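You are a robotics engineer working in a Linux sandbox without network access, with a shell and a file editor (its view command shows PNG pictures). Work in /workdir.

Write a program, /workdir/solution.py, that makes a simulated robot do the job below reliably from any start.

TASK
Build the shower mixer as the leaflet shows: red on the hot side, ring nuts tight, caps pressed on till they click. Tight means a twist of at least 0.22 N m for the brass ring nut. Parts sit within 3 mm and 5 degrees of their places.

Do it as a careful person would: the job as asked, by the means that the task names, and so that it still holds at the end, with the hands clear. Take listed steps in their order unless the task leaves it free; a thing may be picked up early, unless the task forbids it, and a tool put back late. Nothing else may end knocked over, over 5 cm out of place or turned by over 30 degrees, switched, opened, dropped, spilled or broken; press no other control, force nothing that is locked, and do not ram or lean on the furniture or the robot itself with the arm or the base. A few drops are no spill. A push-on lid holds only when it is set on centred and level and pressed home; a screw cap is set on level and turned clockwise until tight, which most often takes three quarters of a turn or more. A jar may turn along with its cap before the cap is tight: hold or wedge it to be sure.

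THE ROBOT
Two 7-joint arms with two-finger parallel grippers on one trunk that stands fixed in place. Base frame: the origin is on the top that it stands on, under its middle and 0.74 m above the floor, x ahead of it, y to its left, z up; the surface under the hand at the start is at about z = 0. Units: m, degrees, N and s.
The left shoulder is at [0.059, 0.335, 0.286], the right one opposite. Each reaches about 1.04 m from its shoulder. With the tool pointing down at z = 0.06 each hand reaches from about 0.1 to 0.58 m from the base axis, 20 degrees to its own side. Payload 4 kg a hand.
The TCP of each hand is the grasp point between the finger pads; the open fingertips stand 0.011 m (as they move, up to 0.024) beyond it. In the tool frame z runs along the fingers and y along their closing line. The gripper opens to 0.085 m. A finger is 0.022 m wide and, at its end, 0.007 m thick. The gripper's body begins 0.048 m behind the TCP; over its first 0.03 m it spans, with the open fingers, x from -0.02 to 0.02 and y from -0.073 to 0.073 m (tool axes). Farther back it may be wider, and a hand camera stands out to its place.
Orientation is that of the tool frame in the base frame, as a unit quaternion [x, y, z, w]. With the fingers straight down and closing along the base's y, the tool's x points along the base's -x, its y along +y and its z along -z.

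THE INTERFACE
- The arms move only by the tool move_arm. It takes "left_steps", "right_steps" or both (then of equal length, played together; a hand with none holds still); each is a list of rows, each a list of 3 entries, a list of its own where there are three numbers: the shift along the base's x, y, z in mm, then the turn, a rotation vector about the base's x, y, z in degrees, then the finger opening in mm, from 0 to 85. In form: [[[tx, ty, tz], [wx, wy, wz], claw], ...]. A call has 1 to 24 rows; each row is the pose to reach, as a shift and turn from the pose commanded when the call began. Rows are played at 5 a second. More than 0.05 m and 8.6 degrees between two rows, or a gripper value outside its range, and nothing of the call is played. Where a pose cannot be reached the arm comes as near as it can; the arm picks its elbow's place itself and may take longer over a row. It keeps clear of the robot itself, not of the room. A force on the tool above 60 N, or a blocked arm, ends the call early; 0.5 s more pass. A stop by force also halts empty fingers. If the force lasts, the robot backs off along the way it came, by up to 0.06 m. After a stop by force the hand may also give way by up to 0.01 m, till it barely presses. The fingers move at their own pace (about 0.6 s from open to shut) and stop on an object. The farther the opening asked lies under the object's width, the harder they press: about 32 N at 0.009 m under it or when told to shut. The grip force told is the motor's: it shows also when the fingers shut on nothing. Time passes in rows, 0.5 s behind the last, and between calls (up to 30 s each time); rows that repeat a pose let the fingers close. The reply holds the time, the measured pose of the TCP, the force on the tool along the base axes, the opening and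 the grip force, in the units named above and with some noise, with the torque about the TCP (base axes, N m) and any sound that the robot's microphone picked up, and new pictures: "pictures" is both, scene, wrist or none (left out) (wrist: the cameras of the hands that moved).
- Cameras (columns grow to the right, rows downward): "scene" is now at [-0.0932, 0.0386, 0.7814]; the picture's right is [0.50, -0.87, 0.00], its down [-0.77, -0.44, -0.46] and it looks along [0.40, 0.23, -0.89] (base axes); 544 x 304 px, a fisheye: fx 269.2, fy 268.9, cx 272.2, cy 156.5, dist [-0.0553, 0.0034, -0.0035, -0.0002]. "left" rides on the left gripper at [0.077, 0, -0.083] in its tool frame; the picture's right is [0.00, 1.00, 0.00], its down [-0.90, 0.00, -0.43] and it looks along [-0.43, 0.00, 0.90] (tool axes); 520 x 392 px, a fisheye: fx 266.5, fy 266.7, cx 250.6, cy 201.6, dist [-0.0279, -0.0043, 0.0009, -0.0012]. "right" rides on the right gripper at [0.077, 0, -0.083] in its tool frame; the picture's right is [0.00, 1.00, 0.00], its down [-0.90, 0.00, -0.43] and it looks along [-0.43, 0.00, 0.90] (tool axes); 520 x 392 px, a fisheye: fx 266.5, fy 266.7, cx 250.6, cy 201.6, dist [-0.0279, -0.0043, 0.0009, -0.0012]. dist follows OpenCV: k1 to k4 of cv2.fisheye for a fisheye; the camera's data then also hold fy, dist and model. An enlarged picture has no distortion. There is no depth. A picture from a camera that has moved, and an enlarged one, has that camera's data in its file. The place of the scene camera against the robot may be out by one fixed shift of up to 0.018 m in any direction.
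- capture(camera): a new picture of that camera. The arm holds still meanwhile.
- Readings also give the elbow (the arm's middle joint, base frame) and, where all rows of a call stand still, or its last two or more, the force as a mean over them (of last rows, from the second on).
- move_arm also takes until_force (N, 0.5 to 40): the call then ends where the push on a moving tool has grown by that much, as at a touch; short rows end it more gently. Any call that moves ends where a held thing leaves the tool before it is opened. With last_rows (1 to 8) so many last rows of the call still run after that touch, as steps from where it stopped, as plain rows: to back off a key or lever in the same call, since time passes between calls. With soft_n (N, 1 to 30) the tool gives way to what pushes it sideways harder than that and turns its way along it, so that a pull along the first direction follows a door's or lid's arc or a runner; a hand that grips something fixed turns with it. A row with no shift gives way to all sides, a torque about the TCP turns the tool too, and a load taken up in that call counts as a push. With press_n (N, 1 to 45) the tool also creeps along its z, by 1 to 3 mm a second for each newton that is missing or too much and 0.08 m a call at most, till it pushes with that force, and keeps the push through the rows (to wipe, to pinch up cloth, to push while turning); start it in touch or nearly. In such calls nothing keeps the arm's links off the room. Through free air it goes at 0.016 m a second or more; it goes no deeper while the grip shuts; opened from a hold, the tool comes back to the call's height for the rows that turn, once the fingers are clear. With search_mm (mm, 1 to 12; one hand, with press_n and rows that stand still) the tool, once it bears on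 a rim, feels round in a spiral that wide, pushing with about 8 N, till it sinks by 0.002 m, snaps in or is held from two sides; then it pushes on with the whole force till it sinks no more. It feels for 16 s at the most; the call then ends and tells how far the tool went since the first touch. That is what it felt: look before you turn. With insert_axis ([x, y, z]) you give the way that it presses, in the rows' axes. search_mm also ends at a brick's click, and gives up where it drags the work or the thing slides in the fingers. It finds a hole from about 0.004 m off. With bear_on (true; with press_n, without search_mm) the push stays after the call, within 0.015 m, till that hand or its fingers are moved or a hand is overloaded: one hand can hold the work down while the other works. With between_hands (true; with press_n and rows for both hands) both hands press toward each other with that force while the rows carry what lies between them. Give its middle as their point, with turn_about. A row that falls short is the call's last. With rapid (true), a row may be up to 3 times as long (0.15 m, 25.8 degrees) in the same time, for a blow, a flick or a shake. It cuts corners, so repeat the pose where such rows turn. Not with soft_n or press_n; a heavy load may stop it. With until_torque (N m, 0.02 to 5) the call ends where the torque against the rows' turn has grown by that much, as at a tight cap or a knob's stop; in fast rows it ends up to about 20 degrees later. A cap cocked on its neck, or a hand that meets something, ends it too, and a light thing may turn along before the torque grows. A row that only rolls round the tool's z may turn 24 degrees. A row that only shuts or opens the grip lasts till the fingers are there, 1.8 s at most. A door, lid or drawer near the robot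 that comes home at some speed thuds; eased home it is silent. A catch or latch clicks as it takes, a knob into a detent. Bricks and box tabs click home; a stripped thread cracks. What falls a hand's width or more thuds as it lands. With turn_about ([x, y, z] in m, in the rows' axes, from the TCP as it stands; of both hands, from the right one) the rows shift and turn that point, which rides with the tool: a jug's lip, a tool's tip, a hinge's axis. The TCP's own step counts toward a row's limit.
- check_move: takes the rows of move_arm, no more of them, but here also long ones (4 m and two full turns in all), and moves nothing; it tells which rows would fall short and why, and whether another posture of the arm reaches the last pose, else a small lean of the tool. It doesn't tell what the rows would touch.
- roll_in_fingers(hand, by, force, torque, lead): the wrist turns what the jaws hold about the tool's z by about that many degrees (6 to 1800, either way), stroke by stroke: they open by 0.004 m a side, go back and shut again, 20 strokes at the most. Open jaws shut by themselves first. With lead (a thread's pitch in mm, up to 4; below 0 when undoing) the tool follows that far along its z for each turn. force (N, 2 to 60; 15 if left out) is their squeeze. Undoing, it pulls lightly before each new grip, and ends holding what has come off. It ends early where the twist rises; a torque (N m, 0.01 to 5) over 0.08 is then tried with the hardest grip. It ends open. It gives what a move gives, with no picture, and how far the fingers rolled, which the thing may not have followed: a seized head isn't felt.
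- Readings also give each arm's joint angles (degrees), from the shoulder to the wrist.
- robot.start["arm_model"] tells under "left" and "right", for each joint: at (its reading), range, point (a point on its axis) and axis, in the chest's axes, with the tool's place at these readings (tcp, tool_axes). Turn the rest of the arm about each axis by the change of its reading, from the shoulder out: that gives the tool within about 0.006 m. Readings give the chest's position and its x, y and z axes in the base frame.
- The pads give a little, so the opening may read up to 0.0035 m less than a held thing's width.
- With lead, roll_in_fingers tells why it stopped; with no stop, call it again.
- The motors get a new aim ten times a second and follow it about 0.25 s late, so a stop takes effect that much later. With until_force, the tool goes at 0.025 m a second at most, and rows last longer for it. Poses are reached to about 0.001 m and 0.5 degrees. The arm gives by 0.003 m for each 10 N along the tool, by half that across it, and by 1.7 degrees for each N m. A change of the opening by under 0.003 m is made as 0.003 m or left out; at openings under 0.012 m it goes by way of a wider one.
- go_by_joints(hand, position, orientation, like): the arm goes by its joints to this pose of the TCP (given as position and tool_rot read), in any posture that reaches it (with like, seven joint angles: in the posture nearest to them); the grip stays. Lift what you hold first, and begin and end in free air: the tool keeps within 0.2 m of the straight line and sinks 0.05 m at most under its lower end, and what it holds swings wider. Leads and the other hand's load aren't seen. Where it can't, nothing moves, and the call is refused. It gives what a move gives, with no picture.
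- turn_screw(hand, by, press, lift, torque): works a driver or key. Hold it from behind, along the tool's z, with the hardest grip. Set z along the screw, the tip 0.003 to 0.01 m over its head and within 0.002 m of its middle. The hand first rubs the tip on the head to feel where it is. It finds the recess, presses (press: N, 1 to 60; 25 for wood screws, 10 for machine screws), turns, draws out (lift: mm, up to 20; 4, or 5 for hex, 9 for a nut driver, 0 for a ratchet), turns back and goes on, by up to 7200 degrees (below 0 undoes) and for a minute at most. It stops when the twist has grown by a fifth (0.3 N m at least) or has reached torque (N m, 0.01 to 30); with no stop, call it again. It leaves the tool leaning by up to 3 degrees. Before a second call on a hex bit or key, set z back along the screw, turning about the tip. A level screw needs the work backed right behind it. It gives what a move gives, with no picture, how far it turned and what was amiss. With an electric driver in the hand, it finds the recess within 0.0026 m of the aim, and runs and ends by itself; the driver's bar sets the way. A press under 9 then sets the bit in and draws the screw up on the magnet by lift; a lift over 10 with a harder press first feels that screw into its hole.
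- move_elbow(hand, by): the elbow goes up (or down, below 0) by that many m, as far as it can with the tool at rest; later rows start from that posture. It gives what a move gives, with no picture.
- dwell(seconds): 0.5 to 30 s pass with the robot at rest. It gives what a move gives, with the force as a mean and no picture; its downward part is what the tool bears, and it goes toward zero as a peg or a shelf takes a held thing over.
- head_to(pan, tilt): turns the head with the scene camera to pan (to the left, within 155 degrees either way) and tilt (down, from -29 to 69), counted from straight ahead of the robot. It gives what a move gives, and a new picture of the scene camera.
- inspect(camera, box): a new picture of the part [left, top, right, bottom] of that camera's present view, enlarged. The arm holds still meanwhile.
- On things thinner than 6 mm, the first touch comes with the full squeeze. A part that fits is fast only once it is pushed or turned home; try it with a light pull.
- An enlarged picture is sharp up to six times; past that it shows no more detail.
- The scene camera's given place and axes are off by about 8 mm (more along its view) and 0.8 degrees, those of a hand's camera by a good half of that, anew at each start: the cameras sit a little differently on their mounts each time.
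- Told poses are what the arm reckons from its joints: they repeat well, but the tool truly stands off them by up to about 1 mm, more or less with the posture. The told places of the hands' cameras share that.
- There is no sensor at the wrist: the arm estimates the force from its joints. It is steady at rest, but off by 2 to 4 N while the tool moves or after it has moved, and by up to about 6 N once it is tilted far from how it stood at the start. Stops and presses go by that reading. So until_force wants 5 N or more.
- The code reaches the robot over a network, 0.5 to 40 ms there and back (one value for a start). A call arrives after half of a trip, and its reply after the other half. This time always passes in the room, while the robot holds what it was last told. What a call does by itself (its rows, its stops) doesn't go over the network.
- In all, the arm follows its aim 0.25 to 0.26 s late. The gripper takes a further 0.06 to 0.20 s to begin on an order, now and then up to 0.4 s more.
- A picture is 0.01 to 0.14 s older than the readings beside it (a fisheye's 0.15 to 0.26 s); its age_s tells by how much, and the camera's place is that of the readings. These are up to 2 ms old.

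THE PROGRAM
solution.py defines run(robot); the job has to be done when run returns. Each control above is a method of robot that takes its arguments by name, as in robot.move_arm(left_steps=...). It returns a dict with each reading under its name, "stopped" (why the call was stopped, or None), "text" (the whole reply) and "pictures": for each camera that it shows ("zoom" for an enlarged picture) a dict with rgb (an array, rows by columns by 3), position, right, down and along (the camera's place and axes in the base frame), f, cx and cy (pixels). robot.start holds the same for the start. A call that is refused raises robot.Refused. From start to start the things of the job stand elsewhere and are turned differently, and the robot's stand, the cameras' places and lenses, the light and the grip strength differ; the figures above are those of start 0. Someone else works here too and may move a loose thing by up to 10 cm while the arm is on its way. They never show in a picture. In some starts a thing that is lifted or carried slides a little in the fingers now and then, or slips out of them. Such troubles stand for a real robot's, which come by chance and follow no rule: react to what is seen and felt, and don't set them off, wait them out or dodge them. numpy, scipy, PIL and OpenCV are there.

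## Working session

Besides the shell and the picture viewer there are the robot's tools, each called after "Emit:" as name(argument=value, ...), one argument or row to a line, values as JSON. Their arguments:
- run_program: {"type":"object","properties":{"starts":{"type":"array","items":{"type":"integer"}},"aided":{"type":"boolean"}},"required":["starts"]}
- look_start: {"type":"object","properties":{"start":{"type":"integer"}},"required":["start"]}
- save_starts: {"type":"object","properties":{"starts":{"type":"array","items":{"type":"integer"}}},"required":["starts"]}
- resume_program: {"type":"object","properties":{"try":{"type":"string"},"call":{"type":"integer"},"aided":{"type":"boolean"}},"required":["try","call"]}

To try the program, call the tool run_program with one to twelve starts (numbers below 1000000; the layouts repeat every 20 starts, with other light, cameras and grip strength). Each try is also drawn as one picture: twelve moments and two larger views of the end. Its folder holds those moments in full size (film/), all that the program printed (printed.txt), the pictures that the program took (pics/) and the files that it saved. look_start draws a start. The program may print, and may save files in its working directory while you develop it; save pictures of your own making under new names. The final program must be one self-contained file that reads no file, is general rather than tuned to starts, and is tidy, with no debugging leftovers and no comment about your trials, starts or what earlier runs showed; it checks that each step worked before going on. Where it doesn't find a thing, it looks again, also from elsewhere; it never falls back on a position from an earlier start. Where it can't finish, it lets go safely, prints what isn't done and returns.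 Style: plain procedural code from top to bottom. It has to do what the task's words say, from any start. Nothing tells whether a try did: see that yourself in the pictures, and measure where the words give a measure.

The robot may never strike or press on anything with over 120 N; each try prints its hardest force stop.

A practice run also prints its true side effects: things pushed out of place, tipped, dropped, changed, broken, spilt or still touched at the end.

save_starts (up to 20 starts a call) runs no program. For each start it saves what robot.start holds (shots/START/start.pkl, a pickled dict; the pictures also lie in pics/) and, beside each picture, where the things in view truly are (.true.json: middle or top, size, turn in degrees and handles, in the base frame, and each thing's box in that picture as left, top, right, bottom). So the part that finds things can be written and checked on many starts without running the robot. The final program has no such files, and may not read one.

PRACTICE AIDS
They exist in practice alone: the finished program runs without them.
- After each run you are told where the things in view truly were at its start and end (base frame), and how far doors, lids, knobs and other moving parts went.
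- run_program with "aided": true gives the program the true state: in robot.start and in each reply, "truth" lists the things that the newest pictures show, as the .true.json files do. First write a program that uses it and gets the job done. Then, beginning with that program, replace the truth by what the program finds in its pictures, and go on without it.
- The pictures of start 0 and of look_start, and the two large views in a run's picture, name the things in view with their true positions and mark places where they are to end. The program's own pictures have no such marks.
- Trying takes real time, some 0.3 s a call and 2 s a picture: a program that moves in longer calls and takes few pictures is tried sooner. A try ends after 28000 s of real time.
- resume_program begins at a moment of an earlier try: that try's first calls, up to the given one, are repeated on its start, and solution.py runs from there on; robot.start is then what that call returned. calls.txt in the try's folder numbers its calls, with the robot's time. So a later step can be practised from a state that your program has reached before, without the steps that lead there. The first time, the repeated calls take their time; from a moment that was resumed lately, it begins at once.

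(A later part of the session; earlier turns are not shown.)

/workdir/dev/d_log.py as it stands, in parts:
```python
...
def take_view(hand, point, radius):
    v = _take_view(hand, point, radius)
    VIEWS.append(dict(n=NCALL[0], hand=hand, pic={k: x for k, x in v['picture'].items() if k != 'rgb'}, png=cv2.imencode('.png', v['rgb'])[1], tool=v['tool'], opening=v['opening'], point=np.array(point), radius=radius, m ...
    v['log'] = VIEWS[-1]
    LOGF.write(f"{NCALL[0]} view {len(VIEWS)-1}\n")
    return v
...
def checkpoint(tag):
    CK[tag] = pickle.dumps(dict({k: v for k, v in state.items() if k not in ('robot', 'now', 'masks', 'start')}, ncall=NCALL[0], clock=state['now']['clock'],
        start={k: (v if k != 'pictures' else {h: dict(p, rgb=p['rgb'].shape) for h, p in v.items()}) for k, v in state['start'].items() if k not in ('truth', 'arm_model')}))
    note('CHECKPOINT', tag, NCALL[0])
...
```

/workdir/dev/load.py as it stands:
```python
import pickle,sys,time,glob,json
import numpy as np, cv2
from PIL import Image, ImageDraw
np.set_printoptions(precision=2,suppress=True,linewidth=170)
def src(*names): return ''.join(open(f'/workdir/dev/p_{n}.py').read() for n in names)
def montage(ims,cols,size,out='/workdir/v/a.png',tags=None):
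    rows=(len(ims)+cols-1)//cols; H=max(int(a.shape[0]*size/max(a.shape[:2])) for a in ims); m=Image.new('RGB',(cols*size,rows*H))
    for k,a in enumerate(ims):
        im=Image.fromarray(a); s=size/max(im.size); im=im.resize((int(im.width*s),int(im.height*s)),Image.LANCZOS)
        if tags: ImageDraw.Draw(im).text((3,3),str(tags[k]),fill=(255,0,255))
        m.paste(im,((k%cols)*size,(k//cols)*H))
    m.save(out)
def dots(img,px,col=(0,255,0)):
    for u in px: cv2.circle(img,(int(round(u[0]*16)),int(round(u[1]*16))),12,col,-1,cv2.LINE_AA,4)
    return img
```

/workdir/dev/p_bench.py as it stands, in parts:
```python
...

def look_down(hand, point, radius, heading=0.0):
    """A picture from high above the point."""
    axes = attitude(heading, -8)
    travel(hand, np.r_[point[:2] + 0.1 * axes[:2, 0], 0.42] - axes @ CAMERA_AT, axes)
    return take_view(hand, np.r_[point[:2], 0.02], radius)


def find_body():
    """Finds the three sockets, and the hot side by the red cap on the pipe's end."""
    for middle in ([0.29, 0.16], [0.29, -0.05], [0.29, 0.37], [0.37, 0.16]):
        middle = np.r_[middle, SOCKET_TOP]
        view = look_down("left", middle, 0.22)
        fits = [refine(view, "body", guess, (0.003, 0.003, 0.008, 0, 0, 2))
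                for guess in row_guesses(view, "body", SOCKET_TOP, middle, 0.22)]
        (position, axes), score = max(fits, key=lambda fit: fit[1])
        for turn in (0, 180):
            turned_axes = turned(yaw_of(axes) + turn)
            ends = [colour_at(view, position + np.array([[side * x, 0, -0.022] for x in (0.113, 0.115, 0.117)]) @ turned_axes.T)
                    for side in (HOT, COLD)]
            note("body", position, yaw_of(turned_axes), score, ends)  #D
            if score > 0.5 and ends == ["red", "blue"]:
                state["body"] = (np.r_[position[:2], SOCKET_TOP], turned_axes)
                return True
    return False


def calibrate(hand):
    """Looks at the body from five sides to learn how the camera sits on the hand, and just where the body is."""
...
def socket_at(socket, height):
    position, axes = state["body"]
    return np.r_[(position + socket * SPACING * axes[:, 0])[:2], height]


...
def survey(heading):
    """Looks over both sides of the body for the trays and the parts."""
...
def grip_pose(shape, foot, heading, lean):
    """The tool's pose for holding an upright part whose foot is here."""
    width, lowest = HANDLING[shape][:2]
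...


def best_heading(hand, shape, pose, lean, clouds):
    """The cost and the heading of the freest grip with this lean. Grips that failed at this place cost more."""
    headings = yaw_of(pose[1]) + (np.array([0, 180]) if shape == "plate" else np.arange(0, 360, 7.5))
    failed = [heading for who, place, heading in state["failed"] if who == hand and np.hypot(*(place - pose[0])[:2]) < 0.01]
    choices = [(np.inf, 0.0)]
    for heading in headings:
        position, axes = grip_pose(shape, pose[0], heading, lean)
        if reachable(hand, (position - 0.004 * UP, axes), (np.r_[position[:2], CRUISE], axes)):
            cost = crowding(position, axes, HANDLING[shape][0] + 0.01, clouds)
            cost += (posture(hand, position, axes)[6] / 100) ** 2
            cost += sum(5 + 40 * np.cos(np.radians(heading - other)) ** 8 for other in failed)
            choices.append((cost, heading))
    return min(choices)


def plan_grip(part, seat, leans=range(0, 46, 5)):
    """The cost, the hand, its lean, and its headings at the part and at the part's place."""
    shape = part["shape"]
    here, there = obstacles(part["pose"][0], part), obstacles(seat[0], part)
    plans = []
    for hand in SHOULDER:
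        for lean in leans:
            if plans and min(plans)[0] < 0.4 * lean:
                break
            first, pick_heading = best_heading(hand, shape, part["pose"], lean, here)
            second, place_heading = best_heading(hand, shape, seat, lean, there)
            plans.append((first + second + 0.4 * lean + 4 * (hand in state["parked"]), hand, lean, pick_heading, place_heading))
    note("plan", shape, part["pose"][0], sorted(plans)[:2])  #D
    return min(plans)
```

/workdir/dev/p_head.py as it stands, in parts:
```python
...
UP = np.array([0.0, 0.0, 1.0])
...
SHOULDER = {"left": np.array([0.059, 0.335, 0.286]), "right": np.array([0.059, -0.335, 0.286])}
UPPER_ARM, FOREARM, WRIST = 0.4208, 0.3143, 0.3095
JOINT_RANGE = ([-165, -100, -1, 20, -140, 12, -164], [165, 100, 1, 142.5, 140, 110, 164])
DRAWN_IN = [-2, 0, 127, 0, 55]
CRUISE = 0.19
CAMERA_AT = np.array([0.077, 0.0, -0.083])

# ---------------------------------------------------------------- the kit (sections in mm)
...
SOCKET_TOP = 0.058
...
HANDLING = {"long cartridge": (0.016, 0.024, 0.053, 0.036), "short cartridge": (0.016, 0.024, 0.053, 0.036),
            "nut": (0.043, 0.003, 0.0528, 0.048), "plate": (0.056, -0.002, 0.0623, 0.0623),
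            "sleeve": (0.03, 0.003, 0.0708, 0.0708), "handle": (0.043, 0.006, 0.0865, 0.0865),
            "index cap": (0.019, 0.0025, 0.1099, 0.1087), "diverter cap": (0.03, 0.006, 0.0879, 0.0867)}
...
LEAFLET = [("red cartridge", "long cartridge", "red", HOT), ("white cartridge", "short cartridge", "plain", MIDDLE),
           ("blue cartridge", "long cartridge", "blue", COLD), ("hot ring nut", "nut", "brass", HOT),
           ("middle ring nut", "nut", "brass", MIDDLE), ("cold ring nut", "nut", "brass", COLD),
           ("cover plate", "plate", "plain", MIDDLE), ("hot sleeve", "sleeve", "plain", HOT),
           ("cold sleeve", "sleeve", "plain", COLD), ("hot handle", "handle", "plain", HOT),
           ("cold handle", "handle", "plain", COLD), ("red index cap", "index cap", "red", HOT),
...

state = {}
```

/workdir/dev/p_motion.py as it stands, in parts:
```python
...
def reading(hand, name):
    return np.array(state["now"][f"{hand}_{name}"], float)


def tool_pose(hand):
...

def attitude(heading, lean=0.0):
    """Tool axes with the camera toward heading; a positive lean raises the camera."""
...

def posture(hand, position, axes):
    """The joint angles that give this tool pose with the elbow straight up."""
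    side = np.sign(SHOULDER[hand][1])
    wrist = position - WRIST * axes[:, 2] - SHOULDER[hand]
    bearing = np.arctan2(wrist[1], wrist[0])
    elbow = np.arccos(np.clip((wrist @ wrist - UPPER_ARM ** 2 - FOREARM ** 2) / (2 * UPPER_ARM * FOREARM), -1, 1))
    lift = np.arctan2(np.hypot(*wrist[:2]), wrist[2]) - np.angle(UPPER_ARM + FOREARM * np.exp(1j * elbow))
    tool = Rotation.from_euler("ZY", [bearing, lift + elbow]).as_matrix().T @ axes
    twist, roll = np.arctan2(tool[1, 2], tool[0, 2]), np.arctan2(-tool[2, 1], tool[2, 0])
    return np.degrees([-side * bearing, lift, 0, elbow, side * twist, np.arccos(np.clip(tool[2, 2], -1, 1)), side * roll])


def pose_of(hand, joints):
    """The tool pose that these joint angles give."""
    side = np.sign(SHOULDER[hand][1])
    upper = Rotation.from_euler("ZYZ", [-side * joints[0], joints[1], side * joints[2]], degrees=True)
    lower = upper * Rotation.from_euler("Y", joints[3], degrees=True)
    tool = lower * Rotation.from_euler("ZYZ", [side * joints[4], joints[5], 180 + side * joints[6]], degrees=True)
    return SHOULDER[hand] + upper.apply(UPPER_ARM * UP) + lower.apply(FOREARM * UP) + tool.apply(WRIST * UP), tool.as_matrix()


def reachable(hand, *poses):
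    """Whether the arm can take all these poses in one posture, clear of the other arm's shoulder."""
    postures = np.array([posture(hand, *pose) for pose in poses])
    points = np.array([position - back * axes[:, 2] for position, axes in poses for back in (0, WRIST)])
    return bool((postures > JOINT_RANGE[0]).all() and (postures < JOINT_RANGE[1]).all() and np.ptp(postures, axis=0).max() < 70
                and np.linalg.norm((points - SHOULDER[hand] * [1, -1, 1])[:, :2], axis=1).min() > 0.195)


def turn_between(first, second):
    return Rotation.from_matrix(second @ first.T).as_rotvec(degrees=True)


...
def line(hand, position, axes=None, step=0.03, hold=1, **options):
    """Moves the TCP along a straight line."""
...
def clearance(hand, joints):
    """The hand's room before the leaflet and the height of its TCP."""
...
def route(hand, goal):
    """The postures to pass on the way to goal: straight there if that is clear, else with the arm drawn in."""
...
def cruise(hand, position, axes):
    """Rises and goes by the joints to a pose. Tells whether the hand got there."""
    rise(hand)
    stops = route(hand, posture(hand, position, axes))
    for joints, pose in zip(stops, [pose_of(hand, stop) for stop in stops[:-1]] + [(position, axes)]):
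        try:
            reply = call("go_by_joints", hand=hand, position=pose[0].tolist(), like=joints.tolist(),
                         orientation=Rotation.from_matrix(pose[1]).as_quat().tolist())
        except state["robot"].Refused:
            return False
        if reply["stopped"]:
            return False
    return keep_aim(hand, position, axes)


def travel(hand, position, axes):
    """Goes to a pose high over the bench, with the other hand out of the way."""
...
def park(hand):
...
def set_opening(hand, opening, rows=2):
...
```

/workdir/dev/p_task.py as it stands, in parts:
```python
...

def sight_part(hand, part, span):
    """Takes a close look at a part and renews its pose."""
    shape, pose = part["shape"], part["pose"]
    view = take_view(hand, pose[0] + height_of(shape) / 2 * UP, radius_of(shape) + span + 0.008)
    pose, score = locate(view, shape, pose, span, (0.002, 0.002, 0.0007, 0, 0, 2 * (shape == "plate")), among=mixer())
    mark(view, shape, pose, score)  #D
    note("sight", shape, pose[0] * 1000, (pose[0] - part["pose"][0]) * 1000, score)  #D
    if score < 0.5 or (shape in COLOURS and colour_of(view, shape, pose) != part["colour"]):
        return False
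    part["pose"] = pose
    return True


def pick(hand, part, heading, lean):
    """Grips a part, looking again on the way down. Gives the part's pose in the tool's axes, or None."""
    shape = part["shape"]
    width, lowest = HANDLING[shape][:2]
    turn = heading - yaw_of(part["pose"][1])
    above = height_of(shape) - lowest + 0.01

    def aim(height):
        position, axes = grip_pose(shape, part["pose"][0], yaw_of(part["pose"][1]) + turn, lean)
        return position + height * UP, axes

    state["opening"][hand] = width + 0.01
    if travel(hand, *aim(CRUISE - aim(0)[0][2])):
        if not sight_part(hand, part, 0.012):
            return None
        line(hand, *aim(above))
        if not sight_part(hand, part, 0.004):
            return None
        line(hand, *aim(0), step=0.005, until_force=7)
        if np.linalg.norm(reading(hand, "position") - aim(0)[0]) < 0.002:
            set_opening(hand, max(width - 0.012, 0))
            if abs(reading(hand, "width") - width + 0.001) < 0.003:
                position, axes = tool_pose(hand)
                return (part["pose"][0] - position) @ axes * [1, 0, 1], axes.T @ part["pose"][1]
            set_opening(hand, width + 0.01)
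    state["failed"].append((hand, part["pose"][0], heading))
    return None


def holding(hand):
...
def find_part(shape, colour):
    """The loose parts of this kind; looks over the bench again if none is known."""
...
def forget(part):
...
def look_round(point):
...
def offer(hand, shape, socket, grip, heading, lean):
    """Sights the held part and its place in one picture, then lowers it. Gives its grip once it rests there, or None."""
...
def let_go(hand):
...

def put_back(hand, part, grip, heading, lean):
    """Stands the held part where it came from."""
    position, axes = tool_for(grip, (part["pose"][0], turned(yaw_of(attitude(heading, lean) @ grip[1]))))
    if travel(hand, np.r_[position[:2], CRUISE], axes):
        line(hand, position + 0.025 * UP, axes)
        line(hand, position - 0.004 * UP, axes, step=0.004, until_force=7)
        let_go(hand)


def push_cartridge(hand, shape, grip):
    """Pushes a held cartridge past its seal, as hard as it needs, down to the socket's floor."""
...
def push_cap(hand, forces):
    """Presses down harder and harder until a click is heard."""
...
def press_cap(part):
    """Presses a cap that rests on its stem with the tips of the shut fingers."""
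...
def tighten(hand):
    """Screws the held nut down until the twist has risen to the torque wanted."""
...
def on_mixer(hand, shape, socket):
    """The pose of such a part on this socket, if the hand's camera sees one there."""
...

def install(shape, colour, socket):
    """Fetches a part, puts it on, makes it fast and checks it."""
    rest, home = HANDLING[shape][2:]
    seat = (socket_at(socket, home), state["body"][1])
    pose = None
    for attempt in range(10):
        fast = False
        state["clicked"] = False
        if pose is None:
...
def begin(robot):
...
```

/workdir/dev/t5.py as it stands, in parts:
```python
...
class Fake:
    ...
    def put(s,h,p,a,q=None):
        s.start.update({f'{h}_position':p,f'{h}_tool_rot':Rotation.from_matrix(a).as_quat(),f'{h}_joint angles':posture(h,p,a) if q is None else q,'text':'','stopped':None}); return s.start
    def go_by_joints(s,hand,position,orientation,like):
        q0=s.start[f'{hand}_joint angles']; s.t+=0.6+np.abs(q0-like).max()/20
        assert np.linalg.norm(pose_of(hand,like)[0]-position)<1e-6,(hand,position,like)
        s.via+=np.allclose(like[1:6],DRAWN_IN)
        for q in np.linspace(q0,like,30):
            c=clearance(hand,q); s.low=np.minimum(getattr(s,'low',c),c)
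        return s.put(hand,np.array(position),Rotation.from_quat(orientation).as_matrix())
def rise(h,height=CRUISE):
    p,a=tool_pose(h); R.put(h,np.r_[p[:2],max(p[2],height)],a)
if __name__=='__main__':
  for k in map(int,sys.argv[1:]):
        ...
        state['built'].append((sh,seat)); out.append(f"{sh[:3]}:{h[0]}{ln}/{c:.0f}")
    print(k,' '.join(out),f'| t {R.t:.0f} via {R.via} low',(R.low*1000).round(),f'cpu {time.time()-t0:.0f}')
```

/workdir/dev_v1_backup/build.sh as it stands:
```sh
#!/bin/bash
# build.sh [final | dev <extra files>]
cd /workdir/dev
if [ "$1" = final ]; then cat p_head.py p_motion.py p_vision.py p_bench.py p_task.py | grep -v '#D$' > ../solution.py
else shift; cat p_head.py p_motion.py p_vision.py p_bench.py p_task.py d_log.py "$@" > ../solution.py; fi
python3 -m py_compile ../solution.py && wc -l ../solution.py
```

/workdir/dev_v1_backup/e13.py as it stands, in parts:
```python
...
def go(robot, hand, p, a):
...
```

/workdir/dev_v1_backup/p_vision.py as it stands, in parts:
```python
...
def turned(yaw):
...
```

```bash
cd /workdir && cat > dev/t6.py <<'E'
import sys; sys.path.insert(0,'dev')
from t5 import *
R=Fake(); begin(R)
for foot in ([0.212,0.345,0.004],[0.162,0.395,0.004],[0.31,0.295,0.1087]):
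  for lean in (0,15,25,35,45):
    o=[]
    for hd in range(-180,180,15):
        p,a=grip_pose('index cap',np.array(foot),hd,lean)
        q=posture('left',p-0.004*UP,a); q2=posture('left',np.r_[p[:2],CRUISE],a)
        if q[3]<144: o.append(f"{hd}:{q[3]:.0f},{q[4]:.0f},{q[5]:.0f},{q[6]:.0f}/{q2[6]:.0f}{'*' if reachable('left',(p-0.004*UP,a),(np.r_[p[:2],CRUISE],a)) else ''}")
    print(foot,lean,' '.join(o))
E
python3 dev/t6.py; grep "plan index" runs/020_start33/log.txt runs/020_start20/log.txt
```

```text
[0.212, 0.345, 0.004] 0 
[0.212, 0.345, 0.004] 15 
[0.212, 0.345, 0.004] 25 -180:136,2,32,-180/-179 -165:137,-5,31,179/176 -150:138,-12,30,177/170 -135:140,-19,28,177/164 -120:143,-29,26,179/158 135:141,24,27,-178/-161 150:139,15,29,-177/-167 165:137,8,31,-178/-173
[0.212, 0.345, 0.004] 35 -180:127,1,44,-180/-179 -165:128,-4,44,179/177 -150:129,-10,43,178/172 -135:131,-16,41,177/168 -120:135,-24,37,178/164 -105:139,-33,34,-179/160 105:141,39,32,176/-159 120:137,28,36,-179/-162 135:133,20,39,-177/-166 150:130,13,42,-177/-170 165:128,7,43,-178/-174
[0.212, 0.345, 0.004] 45 -180:119,1,56,-180/-179 -165:119,-4,56,179/177 -150:121,-9,54,178/174 -135:123,-15,52,177/171 -120:127,-21,48,178/168 -105:131,-28,44,-179/166 -90:137,-37,40,-174/164 -75:143,-48,35,-165/163 90:140,42,37,170/-164 105:134,32,42,177/-165 120:129,24,46,-179/-167 135:125,18,50,-178/-169 150:122,12,53,-178/-172 165:120,6,55,-178/-175
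[0.162, 0.395, 0.004] 0 
[0.162, 0.395, 0.004] 15 
[0.162, 0.395, 0.004] 25 -165:143,7,25,-180/-175 -150:143,0,26,-180/-180 -135:143,-7,25,180/175
[0.162, 0.395, 0.004] 35 -180:136,11,37,-179/-173 -165:134,6,38,-179/-176 -150:134,0,39,-180/-180 -135:134,-5,38,179/176 -120:136,-11,37,179/173 -105:138,-17,35,-180/169 -90:141,-25,32,-178/166 150:141,25,32,177/-166 165:138,18,35,180/-169
[0.162, 0.395, 0.004] 45 -180:127,10,48,-179/-174 -165:126,5,50,-179/-177 -150:125,0,50,-180/-180 -135:126,-5,50,179/177 -120:127,-10,48,179/174 -105:130,-15,46,180/172 -90:133,-20,43,-179/170 -75:137,-27,39,-176/168 -60:141,-35,35,-170/167 120:142,35,35,170/-167 135:137,27,39,176/-168 150:133,20,43,179/-170 165:130,15,46,-180/-172
[0.31, 0.295, 0.1087] 0 -180:135,0,35,171/171 -165:135,0,35,156/156* -150:135,0,35,141/141* -135:135,0,35,126/126* -120:135,0,35,111/111* -105:135,0,35,96/96* -90:135,-0,35,81/81* -75:135,-0,35,66/66* -60:135,-0,35,51/51* -45:135,-0,35,36/36* -30:135,-0,35,21/21* -15:135,-0,35,6/6* 0:135,-0,35,-9/-9* 15:135,-0,35,-24/-24* 30:135,-0,35,-39/-39* 45:135,-0,35,-54/-54* 60:135,-0,35,-69/-69* 75:135,-0,35,-84/-84* 90:135,0,35,-99/-99* 105:135,0,35,-114/-114* 120:135,0,35,-129/-129* 135:135,0,35,-144/-144* 150:135,0,35,-159/-159* 165:135,0,35,-174/-174
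[0.31, 0.295, 0.1087] 15 -180:122,-2,53,175/174 -165:123,-6,52,166/165 -150:125,-10,50,157/155* -135:127,-13,48,149/145* -120:129,-17,45,140/135* -105:132,-21,42,130/124* -90:136,-25,38,120/113* -75:139,-28,33,109/99* -60:142,-31,28,96/84* 45:142,30,29,-99/-87* 60:138,27,34,-111/-102* 75:135,24,38,-122/-115* 90:132,20,42,-132/-127* 105:129,16,46,-141/-137* 120:126,13,48,-150/-147* 135:124,9,51,-159/-157* 150:123,5,52,-168/-167 165:122,1,53,-177/-176
[0.31, 0.295, 0.1087] 25 -180:114,-3,64,176/175 -165:115,-7,62,169/168 -150:118,-12,60,163/160* -135:121,-17,57,156/153* -120:125,-22,53,150/145* -105:130,-28,49,145/138* -90:135,-35,44,140/130* -75:141,-43,38,135/121* 60:139,41,39,-136/-123* 75:134,33,45,-141/-132* 90:129,27,50,-146/-140* 105:124,21,54,-152/-147* 120:120,16,58,-158/-154* 135:117,11,61,-164/-162* 150:115,6,63,-171/-169 165:114,2,64,-177/-177
[0.31, 0.295, 0.1087] 35 -180:106,-3,74,177/176 -165:108,-8,73,171/170 -150:111,-14,70,166/164 -135:115,-19,66,161/158* -120:120,-25,62,157/153* -105:126,-32,56,155/148* -90:133,-40,51,153/144* -75:141,-50,45,153/139* 60:139,48,46,-153/-140* 75:132,38,52,-153/-144* 90:125,30,58,-155/-149* 105:119,24,63,-158/-154* 120:114,18,67,-162/-159* 135:110,13,71,-167/-165 150:107,7,73,-172/-171 165:106,2,74,-178/-177
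[0.31, 0.295, 0.1087] 45 -180:98,-3,84,177/177 -165:100,-9,82,172/171 -150:104,-15,79,168/166 -135:109,-20,75,165/161 -120:115,-27,70,162/158* -105:122,-34,64,161/155* -90:131,-42,58,162/154* -75:140,-52,52,166/153 60:138,50,53,-165/-153 75:129,40,59,-162/-154* 90:121,32,65,-161/-156* 105:114,25,71,-163/-158* 120:108,19,76,-165/-162 135:103,13,80,-169/-167 150:100,8,83,-173/-172 165:98,2,84,-178/-178
runs/020_start33/log.txt:# plan index cap [0.2127 0.3453 0.004] ((29.75, left, 25, 127.5, 382.6), (31.83, left, 30, 120, 382.6))
runs/020_start33/log.txt:# plan index cap [0.3108 0.1941 0.1101] ((30.61, left, 0, 300.1, 300.1), (34.8, right, 0, 120.1, 120.1))
runs/020_start33/log.txt:# plan index cap [0.213 0.4158 0.004] ((28.77, left, 20, 157.5, 315.1), (29.02, left, 25, 157.5, 315.1))
runs/020_start20/log.txt:# plan index cap [0.213 0.4435 0.004] ((25.87, left, 15, 165, 397.8), (29.03, left, 20, 165, 292.8))
runs/020_start20/log.txt:# plan index cap [0.213 0.5135 0.004] ((22.71, left, 5, 165, 315.3), (23.84, left, 10, 165, 322.8))
```

```bash
cd /workdir && python3 - <<'E'
s=open('dev/p_motion.py').read()
a=s.index('def posture'); b=s.index('def pose_of')
s=s[:a]+'''def posture(hand, position, axes, swivel):
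    """The joint angles that give this tool pose, with the elbow swivelled by so much from straight up."""
    wrist = position - WRIST * axes[:, 2] - SHOULDER[hand]
    reach = np.linalg.norm(wrist)
    elbow = np.arccos(np.clip((reach ** 2 - UPPER_ARM ** 2 - FOREARM ** 2) / (2 * UPPER_ARM * FOREARM), -1, 1))
    lift = np.arccos(wrist[2] / reach) - np.angle(UPPER_ARM + FOREARM * np.exp(1j * elbow))
    upper = Rotation.from_rotvec(np.radians(swivel) * wrist / reach) * Rotation.from_euler("ZY", [np.arctan2(wrist[1], wrist[0]), lift])
    lower = upper * Rotation.from_euler("Y", elbow)

    def three_joints(turn, sign):
        return [np.arctan2(sign * turn[1, 2], sign * turn[0, 2]), sign * np.arccos(np.clip(turn[2, 2], -1, 1)),
                np.arctan2(sign * turn[2, 1], -sign * turn[2, 0])]

    joints = np.r_[three_joints(upper.as_matrix(), np.sign(lift)), elbow, three_joints(lower.as_matrix().T @ axes * [-1, -1, 1], 1)]
    side = np.sign(SHOULDER[hand][1])
    return np.degrees(joints) * [-side, 1, side, 1, side, 1, side]


'''+s[b:]
a=s.index('def reachable'); b=s.index('def turn_between')
s=s[:a]+'''def posture_for(hand, *poses):
    """The joint angles at the first pose, from which the arm can go on to the others; None if there are none."""
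    points = np.array([position - back * axes[:, 2] for position, axes in poses for back in (0, WRIST)])
    if np.linalg.norm((points - SHOULDER[hand] * [1, -1, 1])[:, :2], axis=1).min() < 0.195:
        return None
    for swivel in (0, 10, -10, 20, -20, 30, -30):
        postures = np.array([posture(hand, *pose, swivel) for pose in poses])
        within = (postures > JOINT_RANGE[0]) & (postures < JOINT_RANGE[1])
        if within.all() and np.ptp(postures, axis=0).max() < 70:
            return postures[0]
        if not within[:, 3].all():
            break
    return None


'''+s[b:]
s=s.replace('''    rise(hand)
    stops = route(hand, posture(hand, position, axes))
''','''    goal = posture_for(hand, (position, axes))
    if goal is None:
        return False
    rise(hand)
    stops = route(hand, goal)
''')
open('dev/p_motion.py','w').write(s)
s=open('dev/p_head.py').read()
s=s.replace("JOINT_RANGE = ([-165, -100, -1, 20, -140, 12, -164], [165, 100, 1, 142.5, 140, 110, 164])","JOINT_RANGE = ([-160, -100, -80, 20, -140, 12, -156], [160, 100, 80, 142.5, 140, 110, 156])")
open('dev/p_head.py','w').write(s)
s=open('dev/p_bench.py').read()
s=s.replace('''        if reachable(hand, (position - 0.004 * UP, axes), (np.r_[position[:2], CRUISE], axes)):
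''','''        joints = posture_for(hand, (np.r_[position[:2], CRUISE], axes), (position - 0.004 * UP, axes))
        if joints is not None:
''')
s=s.replace('(posture(hand, position, axes)[6] / 100) ** 2','(joints[6] / 100) ** 2 + abs(joints[2]) / 10')
open('dev/p_bench.py','w').write(s)
s=open('dev/t5.py').read()
s=s.replace("posture(h,p,a) if q is None","posture(h,p,a,0) if q is None").replace("Rotation.from_quat(orientation).as_matrix())","Rotation.from_quat(orientation).as_matrix(),np.array(like))")
s=s.replace("    p,a=tool_pose(h); R.put(h,np.r_[p[:2],max(p[2],height)],a)","    p,a=tool_pose(h)\n    if p[2]<height-0.003: R.put(h,np.r_[p[:2],height],a)")
s=s.replace("c=clearance(hand,q); s.low","c=clearance(hand,q)-np.minimum(clearance(hand,q0),clearance(hand,np.array(like))); s.low")
s=s.replace("        s.via+=","        assert np.abs(pose_of(hand,like)[1]-Rotation.from_quat(orientation).as_matrix()).max()<1e-6\n        s.ends=np.minimum(getattr(s,'ends',1),clearance(hand,np.array(like))[0])\n        s.via+=")
s=s.replace("(R.low*1000).round(),","(R.low*1000).round(),round(R.ends*1000),")
open('dev/t5.py','w').write(s)
E
python3 dev/t5.py 11 0 6 8 15 19 1 2 3 4 5 7 9 10 12 13 14 16 17 18
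```

```text
11 lon:r5/23 sho:r10/24 lon:l0/26 nut:l20/23 nut:l15/21 nut:l30/28 pla:l0/12 sle:l5/14 sle:l30/41 han:l0/2 han:l0/2 ind:l30/41 ind:l25/35 div:r15/19 | t 226 via 13 low [ 0. -3.] 10 cpu 12
0 lon:l0/22 sho:l0/25 lon:l0/22 nut:l0/17 nut:l0/12 nut:r20/20 pla:r5/28 sle:r0/9 sle:r0/9 han:r0/2 han:r0/2 ind:l15/38 ind:l10/25 div:l0/1 | t 172 via 7 low [ 0. -1.] -27 cpu 10
6 lon:l0/22 sho:l0/26 lon:l0/22 nut:l0/17 nut:l5/10 nut:r20/20 pla:r0/15 sle:r0/8 sle:r0/9 han:r0/2 han:r0/2 ind:l15/38 ind:l10/25 div:l0/1 | t 171 via 7 low [ 0. -1.] -26 cpu 10
8 lon:l0/25 sho:l0/26 lon:l0/22 nut:l0/17 nut:l5/9 nut:l30/32 pla:l0/29 sle:l0/8 sle:l0/12 han:l0/2 han:l0/2 ind:l15/34 ind:l10/25 div:l0/1 | t 164 via 6 low [ 0. -2.] -36 cpu 10
15 lon:l0/26 sho:l0/22 lon:l0/22 nut:l0/17 nut:l5/9 nut:r15/20 pla:r0/8 sle:r0/8 sle:r0/8 han:r0/2 han:r0/2 ind:l15/38 ind:l10/25 div:l0/1 | t 159 via 7 low [-1. -2.] -33 cpu 10
19 lon:l0/22 sho:l0/25 lon:l0/22 nut:l0/17 nut:l5/9 nut:l25/30 pla:l15/22 sle:l0/8 sle:l0/8 han:l0/2 han:l0/6 ind:l15/34 ind:l10/25 div:l0/1 | t 162 via 5 low [ 0. -1.] -30 cpu 10
1 lon:l0/28 sho:l0/22 lon:l0/22 nut:r20/21 nut:r5/12 nut:r35/25 pla:r35/56 sle:r0/8 sle:r0/9 han:r0/2 han:l0/5 ind:l25/36 ind:l15/33 div:l0/1 | t 187 via 14 low [ 0. -1.] -27 cpu 12
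2 lon:l0/22 sho:l0/26 lon:l0/22 nut:l10/18 nut:r0/10 nut:r15/16 pla:r20/24 sle:r0/10 sle:r5/12 han:r0/5 han:l0/6 ind:l25/36 ind:l25/35 div:l0/1 | t 179 via 10 low [-0.  0.] -19 cpu 12
3 lon:l0/22 sho:l0/27 lon:l0/22 nut:l10/18 nut:r0/10 nut:r15/16 pla:r0/21 sle:r0/10 sle:r5/12 han:r0/2 han:l0/6 ind:l25/36 ind:l25/35 div:l0/1 | t 181 via 10 low [-0.  0.] -20 cpu 12
4 lon:l0/22 sho:l5/24 lon:l0/22 nut:l10/24 nut:l5/9 nut:r25/30 pla:r10/33 sle:r0/9 sle:l0/13 han:l0/1 han:l0/2 ind:l15/34 ind:l15/32 div:l0/1 | t 184 via 11 low [-2.  0.] 10 cpu 12
5 lon:l0/22 sho:l0/26 lon:l0/22 nut:r15/19 nut:r15/11 nut:l5/22 pla:l5/17 sle:l0/8 sle:l0/10 han:l0/2 han:l0/2 ind:l25/38 ind:l25/36 div:l0/1 | t 164 via 10 low [-0. -1.] -24 cpu 11
7 lon:l0/22 sho:l0/26 lon:l0/22 nut:l10/18 nut:r0/10 nut:r15/16 pla:r0/9 sle:r0/9 sle:r5/12 han:r0/3 han:l0/6 ind:l25/36 ind:l25/35 div:l15/8 | t 176 via 10 low [-0.  0.] -14 cpu 11
9 lon:l0/26 sho:l0/22 lon:l0/22 nut:l10/18 nut:r0/10 nut:r15/16 pla:r0/21 sle:r0/9 sle:r5/12 han:r0/3 han:l0/6 ind:l25/36 ind:l25/35 div:l0/1 | t 173 via 11 low [0. 0.] -10 cpu 11
10 lon:r0/23 sho:r5/22 lon:l0/26 nut:l10/18 nut:r0/10 nut:r15/16 pla:r0/13 sle:r0/10 sle:r5/12 han:r0/2 han:l0/6 ind:l25/36 ind:l25/35 div:l0/1 | t 171 via 9 low [0. 0.] -36 cpu 11
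12 lon:l0/27 sho:l0/22 lon:l0/22 nut:l10/20 nut:r0/12 nut:r10/16 pla:r0/12 sle:r0/9 sle:r5/12 han:r5/5 han:l0/6 ind:l25/36 ind:l15/34 div:l0/1 | t 187 via 11 low [0. 0.] -28 cpu 11
13 lon:l0/26 sho:l5/24 lon:l0/22 nut:l10/18 nut:r10/13 nut:r0/27 pla:r30/52 sle:r0/9 sle:l0/13 han:l0/1 han:l0/1 ind:l25/36 ind:l25/35 div:l0/1 | t 181 via 13 low [ 0. -1.] -26 cpu 11
14 lon:l0/24 sho:l0/22 lon:l0/22 nut:r20/20 nut:r5/9 nut:r30/22 pla:r0/12 sle:r0/9 sle:r5/12 han:r5/5 han:l0/6 ind:l25/36 ind:l15/34 div:l0/1 | t 163 via 11 low [ 0. -2.] 10 cpu 11
16 lon:l0/22 sho:l0/27 lon:l0/22 nut:l10/18 nut:r0/10 nut:r15/15 pla:r0/34 sle:r0/10 sle:l0/13 han:l0/2 han:l0/2 ind:l25/37 ind:l25/35 div:l0/1 | t 159 via 10 low [-2.  0.] -31 cpu 10
17 lon:l0/22 sho:l0/26 lon:l0/22 nut:l10/18 nut:r0/10 nut:r15/16 pla:r0/12 sle:r0/9 sle:r5/12 han:r5/5 han:l0/6 ind:l25/36 ind:l25/35 div:l0/1 | t 180 via 10 low [-0.  0.] -18 cpu 11
18 lon:l0/26 sho:l0/22 lon:l0/22 nut:l10/18 nut:r0/10 nut:r15/16 pla:r5/39 sle:r0/9 sle:l0/13 han:l0/1 han:l0/2 ind:l25/36 ind:l25/35 div:l0/1 | t 169 via 11 low [0. 0.] -25 cpu 11
```

```bash
cd /workdir && python3 - <<'E'
s=open('dev/p_bench.py').read()
a=s.index('def look_down'); b=s.index('def find_body')
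s=s[:a]+'''def working_hand():
    return min(SHOULDER, key=lambda hand: hand in state["parked"])


def look_down(point, radius, heading=0.0):
    """A picture from high above the point, by the working hand if it can get there."""
    axes = attitude(heading, -8)
    position = np.r_[point[:2] + 0.1 * axes[:2, 0], 0.42] - axes @ CAMERA_AT
    hand = min(SHOULDER, key=lambda hand: (posture_for(hand, (position, axes)) is None, hand != working_hand()))
    travel(hand, position, axes)
    return take_view(hand, np.r_[point[:2], 0.02], radius)


'''+s[b:]
s=s.replace('look_down("left", ','look_down(')
s=s.replace('cost += sum(5 + 40 *','cost += sum(15 + 40 *')
open('dev/p_bench.py','w').write(s)

s=open('dev/p_task.py').read()
s=s.replace('look_down("left", ','look_down(')
s=s.replace('''    if travel(hand, *aim(CRUISE - aim(0)[0][2])):
        if not sight_part(hand, part, 0.012):
            return None
        line(hand, *aim(above))
        if not sight_part(hand, part, 0.004):
            return None
        line(hand, *aim(0), step=0.005, until_force=7)
        if np.linalg.norm(reading(hand, "position") - aim(0)[0]) < 0.002:
            set_opening(hand, max(width - 0.012, 0))
            if abs(reading(hand, "width") - width + 0.001) < 0.003:
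                position, axes = tool_pose(hand)
                return (part["pose"][0] - position) @ axes * [1, 0, 1], axes.T @ part["pose"][1]
            set_opening(hand, width + 0.01)
    state["failed"].append((hand, part["pose"][0], heading))
    return None
''','''    if travel(hand, *aim(CRUISE - aim(0)[0][2])) and sight_part(hand, part, 0.012):
        line(hand, *aim(above))
        if sight_part(hand, part, 0.004) and close_on(hand, *aim(0), width):
            position, axes = tool_pose(hand)
            return (part["pose"][0] - position) @ axes * [1, 0, 1], axes.T @ part["pose"][1]
    state["failed"].append((hand, part["pose"][0], heading))
    return None
''')
s=s.replace('''def pick(hand, part''','''def close_on(hand, position, axes, width):
    """Feels its way down to the pose and grips. Tells whether a thing of this width is in the fingers."""
    line(hand, position, axes, step=0.005, until_force=7)
    if np.linalg.norm(reading(hand, "position") - position) < 0.002:
        set_opening(hand, max(width - 0.012, 0))
        if abs(reading(hand, "width") - width + 0.001) < 0.003:
            return True
        set_opening(hand, width + 0.01)
    return False


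def pick(hand, part''')
s=s.replace('''    if travel(hand, np.r_[position[:2], CRUISE], axes):
        line(hand, position + 0.025 * UP, axes)
        line(hand, position - 0.004 * UP, axes, step=0.004, until_force=7)
        let_go(hand)
''','''    if travel(hand, np.r_[position[:2], CRUISE], axes):
        line(hand, position + 0.025 * UP, axes)
    set_down(hand)
''')
s=s.replace('''def put_back(''','''def set_down(hand):
    """Lowers what the hand holds until it bears on something, and lets go."""
    if holding(hand):
        line(hand, np.r_[reading(hand, "position")[:2], 0.022], step=0.004, until_force=7)
    let_go(hand)


def put_back(''')
a=s.index('def install')
s=s[:a]+'''def fetch_and_fit(shape, colour, socket):
    """Brings a loose part to its socket and makes it fast. Tells whether it is fast, or None if it never set out."""
    seat = seat_of(shape, socket)
    plans = [(plan_grip(part, seat), part) for part in find_part(shape, colour)]
    if not plans:
        raise CannotFinish(f"no {shape} is to be found")
    (cost, hand, lean, heading, place_heading), part = min(plans, key=lambda plan: plan[0][0])
    grip = pick(hand, part, heading, lean) if np.isfinite(cost) else None
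    forget(part)
    resting = grip and offer(hand, shape, socket, grip, place_heading, lean)
    if grip and not resting and not holding(hand):
        let_go(hand)
        survey(0)
        travel(hand, np.r_[seat[0][:2], CRUISE], attitude(place_heading, lean))
        return False
    if not resting:
        if grip:
            put_back(hand, part, grip, heading, lean)
        look_round(part["pose"][0])
        return None
    if "cap" in shape:
        return push_cap(hand, (14, 24))
    return make_fast(hand, shape, resting) if shape != "nut" or lean == 0 else False


def make_fast(hand, shape, grip):
    return tighten(hand) if shape == "nut" else "cartridge" not in shape or push_cartridge(hand, shape, grip)


def refit(part, socket):
    """Makes a part fast that rests on its socket."""
    shape = part["shape"]
    if "cap" in shape:
        return press_cap(part)
    _, hand, lean, heading, _ = plan_grip(part, seat_of(shape, socket), [0] if shape == "nut" else LEANS)
    grip = pick(hand, part, heading, lean)
    return grip is not None and make_fast(hand, shape, grip)


def install(shape, colour, socket):
    """Puts a part on, makes it fast and checks by sight that it is home."""
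    rest, home = HANDLING[shape][2:]
    pose = None
    for _ in range(10):
        state["clicked"] = False
        if pose is None:
            fast = fetch_and_fit(shape, colour, socket)
        else:
            fast = refit({"shape": shape, "colour": colour, "pose": (pose[0], state["body"][1])}, socket)
        if fast is not None:
            let_go(working_hand())
            pose = on_mixer(working_hand(), shape, socket)
            if pose is not None and (fast or rest == home) and pose[0][2] < home + 0.0028:
                state["built"].append((shape, seat_of(shape, socket)))
                return
    raise CannotFinish(f"the {shape} does not go home")


def begin(robot):
    state.update(robot=robot, start=robot.start, now=robot.start, parked=set(), aim={}, clicked=False,
                 body=(np.array([0.25, 0.16, SOCKET_TOP]), turned(90)), trays={}, loose=[], built=[], failed=[],
                 mount={hand: np.zeros(6) for hand in SHOULDER}, grey={hand: np.ones(3) for hand in SHOULDER},
                 opening={hand: 0.085 for hand in SHOULDER})


def build():
    for _, shape, colour, socket in LEAFLET[len(state["built"]):]:
        checkpoint(f"s{len(state['built'])}")  #D
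        install(shape, colour, socket)


def run(robot):
    begin(robot)
    try:
        find_body()
        for hand in ("right", "left"):
            if not (calibrate(hand) or calibrate(hand)):
                raise CannotFinish(f"the {hand} camera's views of the body do not agree")
        survey(0)
        build()
    except (CannotFinish, robot.Refused) as trouble:
        print(f"Stopping: {trouble}.")
    for hand in SHOULDER:
        if holding(hand):
            set_down(hand)
        park(hand)
    undone = [step[0] for step in LEAFLET[len(state["built"]):]]
    print("Not done: " + ", ".join(undone) if undone else "The mixer is built.")
'''
s=s.replace('''def sight_part(''','''def seat_of(shape, socket):
    return socket_at(socket, HANDLING[shape][3]), state["body"][1]


def sight_part(''')
open('dev/p_task.py','w').write(s)
s=open('dev/p_bench.py').read()
s=s.replace('leans=range(0, 46, 5)','leans=LEANS')
s=s.replace('''                state["body"] = (np.r_[position[:2], SOCKET_TOP], turned_axes)
                return True
    return False
''','''                state["body"] = (np.r_[position[:2], SOCKET_TOP], turned_axes)
                return
    raise CannotFinish("the mixer's body is not to be found")
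''')
open('dev/p_bench.py','w').write(s)
s=open('dev/p_head.py').read()
s=s.replace('CRUISE = 0.19\n','CRUISE = 0.19\nLEANS = range(0, 46, 5)\n')
s=s.replace('''state = {}
''','''state = {}


class CannotFinish(Exception):
    """The job cannot be carried on."""
''')
open('dev/p_head.py','w').write(s)
E
dev/build.sh dev; cat dev/an.py
```

```text
1174 ../solution.py
# an.py RUN... : anomalies of runs
import sys,re,glob
def nums(s): return [float(x) for x in re.findall(r'-?\d+\.?\d*(?:e-?\d+)?',s)]
for d in sorted(sum([glob.glob(f'/workdir/runs/{a}*') for a in sys.argv[1:]],[])):
    print('==',d.split('/')[-1]); step=''; view=''; plans=0
    for l in open(d+'/log.txt'):
        l=l.rstrip(); out=None
        if ' view ' in l and not l.startswith('#'): view=l.split()[-1]
        if l.startswith('# CHECKPOINT'): step=l.split()[2]
        elif l.startswith('# sight'):
            n=nums(l[l.index('['):])
            if n[-1]<0.6 or max(map(abs,n[3:6]))>3.5: out=l
        elif l.startswith('# held'):
            n=nums(l[l.index('['):])
            if n[-1]<0.62 or max(map(abs,n[:3]))>1.6 or max(map(abs,n[3:6]))>1.5: out=l
        elif l.startswith('# target'):
            n=nums(l)
            if n[-1]<0.55 or max(map(abs,n[:3]))>2.5: out=l
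        elif l.startswith('# check'):
            n=nums(l)
            if n[-1]<0.6 or max(map(abs,n[:2]))>2.5 or (abs(n[2])>2 and not 4<n[2]<7) or max(map(abs,n[3:6]))>2: out=l
        elif l.startswith('# mount'):
            if nums(l)[-1]>4.5: out=l
        elif l.startswith('# cal'):
            if nums(l)[-1]<0.6: out=l
        elif l.startswith('# plan'):
            m=re.search(r'\(\(([\d.inf]+)',l)
            if m and float(m.group(1))>90: out=l
        elif l.startswith('# scan'):
            if step: out=l[:60]
        elif l.startswith(('# REF','# Trace','# !')) or 'Error' in l: out=l
        elif not l.startswith('#'):
            m=re.search(r'>> (.*)',l); x=m.group(1) if m else ''
            x=re.sub(r'stopped in row \d+ \(\w+ hand\): TOUCH|heard: snap|fingers rolled: [\d.]+|strokes: \d+|stopped: the twist at the wrist rose to the torque asked for|\|','',x).strip()
            if "'by': 0.3" in l: x=''
            if x or 'search_mm' in l: out=re.sub(r' F\[.*?w',' w',re.sub(r' j\[.*?\]','',l.split('>>')[0]))+' >> '+x.replace('hand out of reach approached as far as the arm can','OOR')
        if out: print(f'{step} v{view}',out[:260])
```

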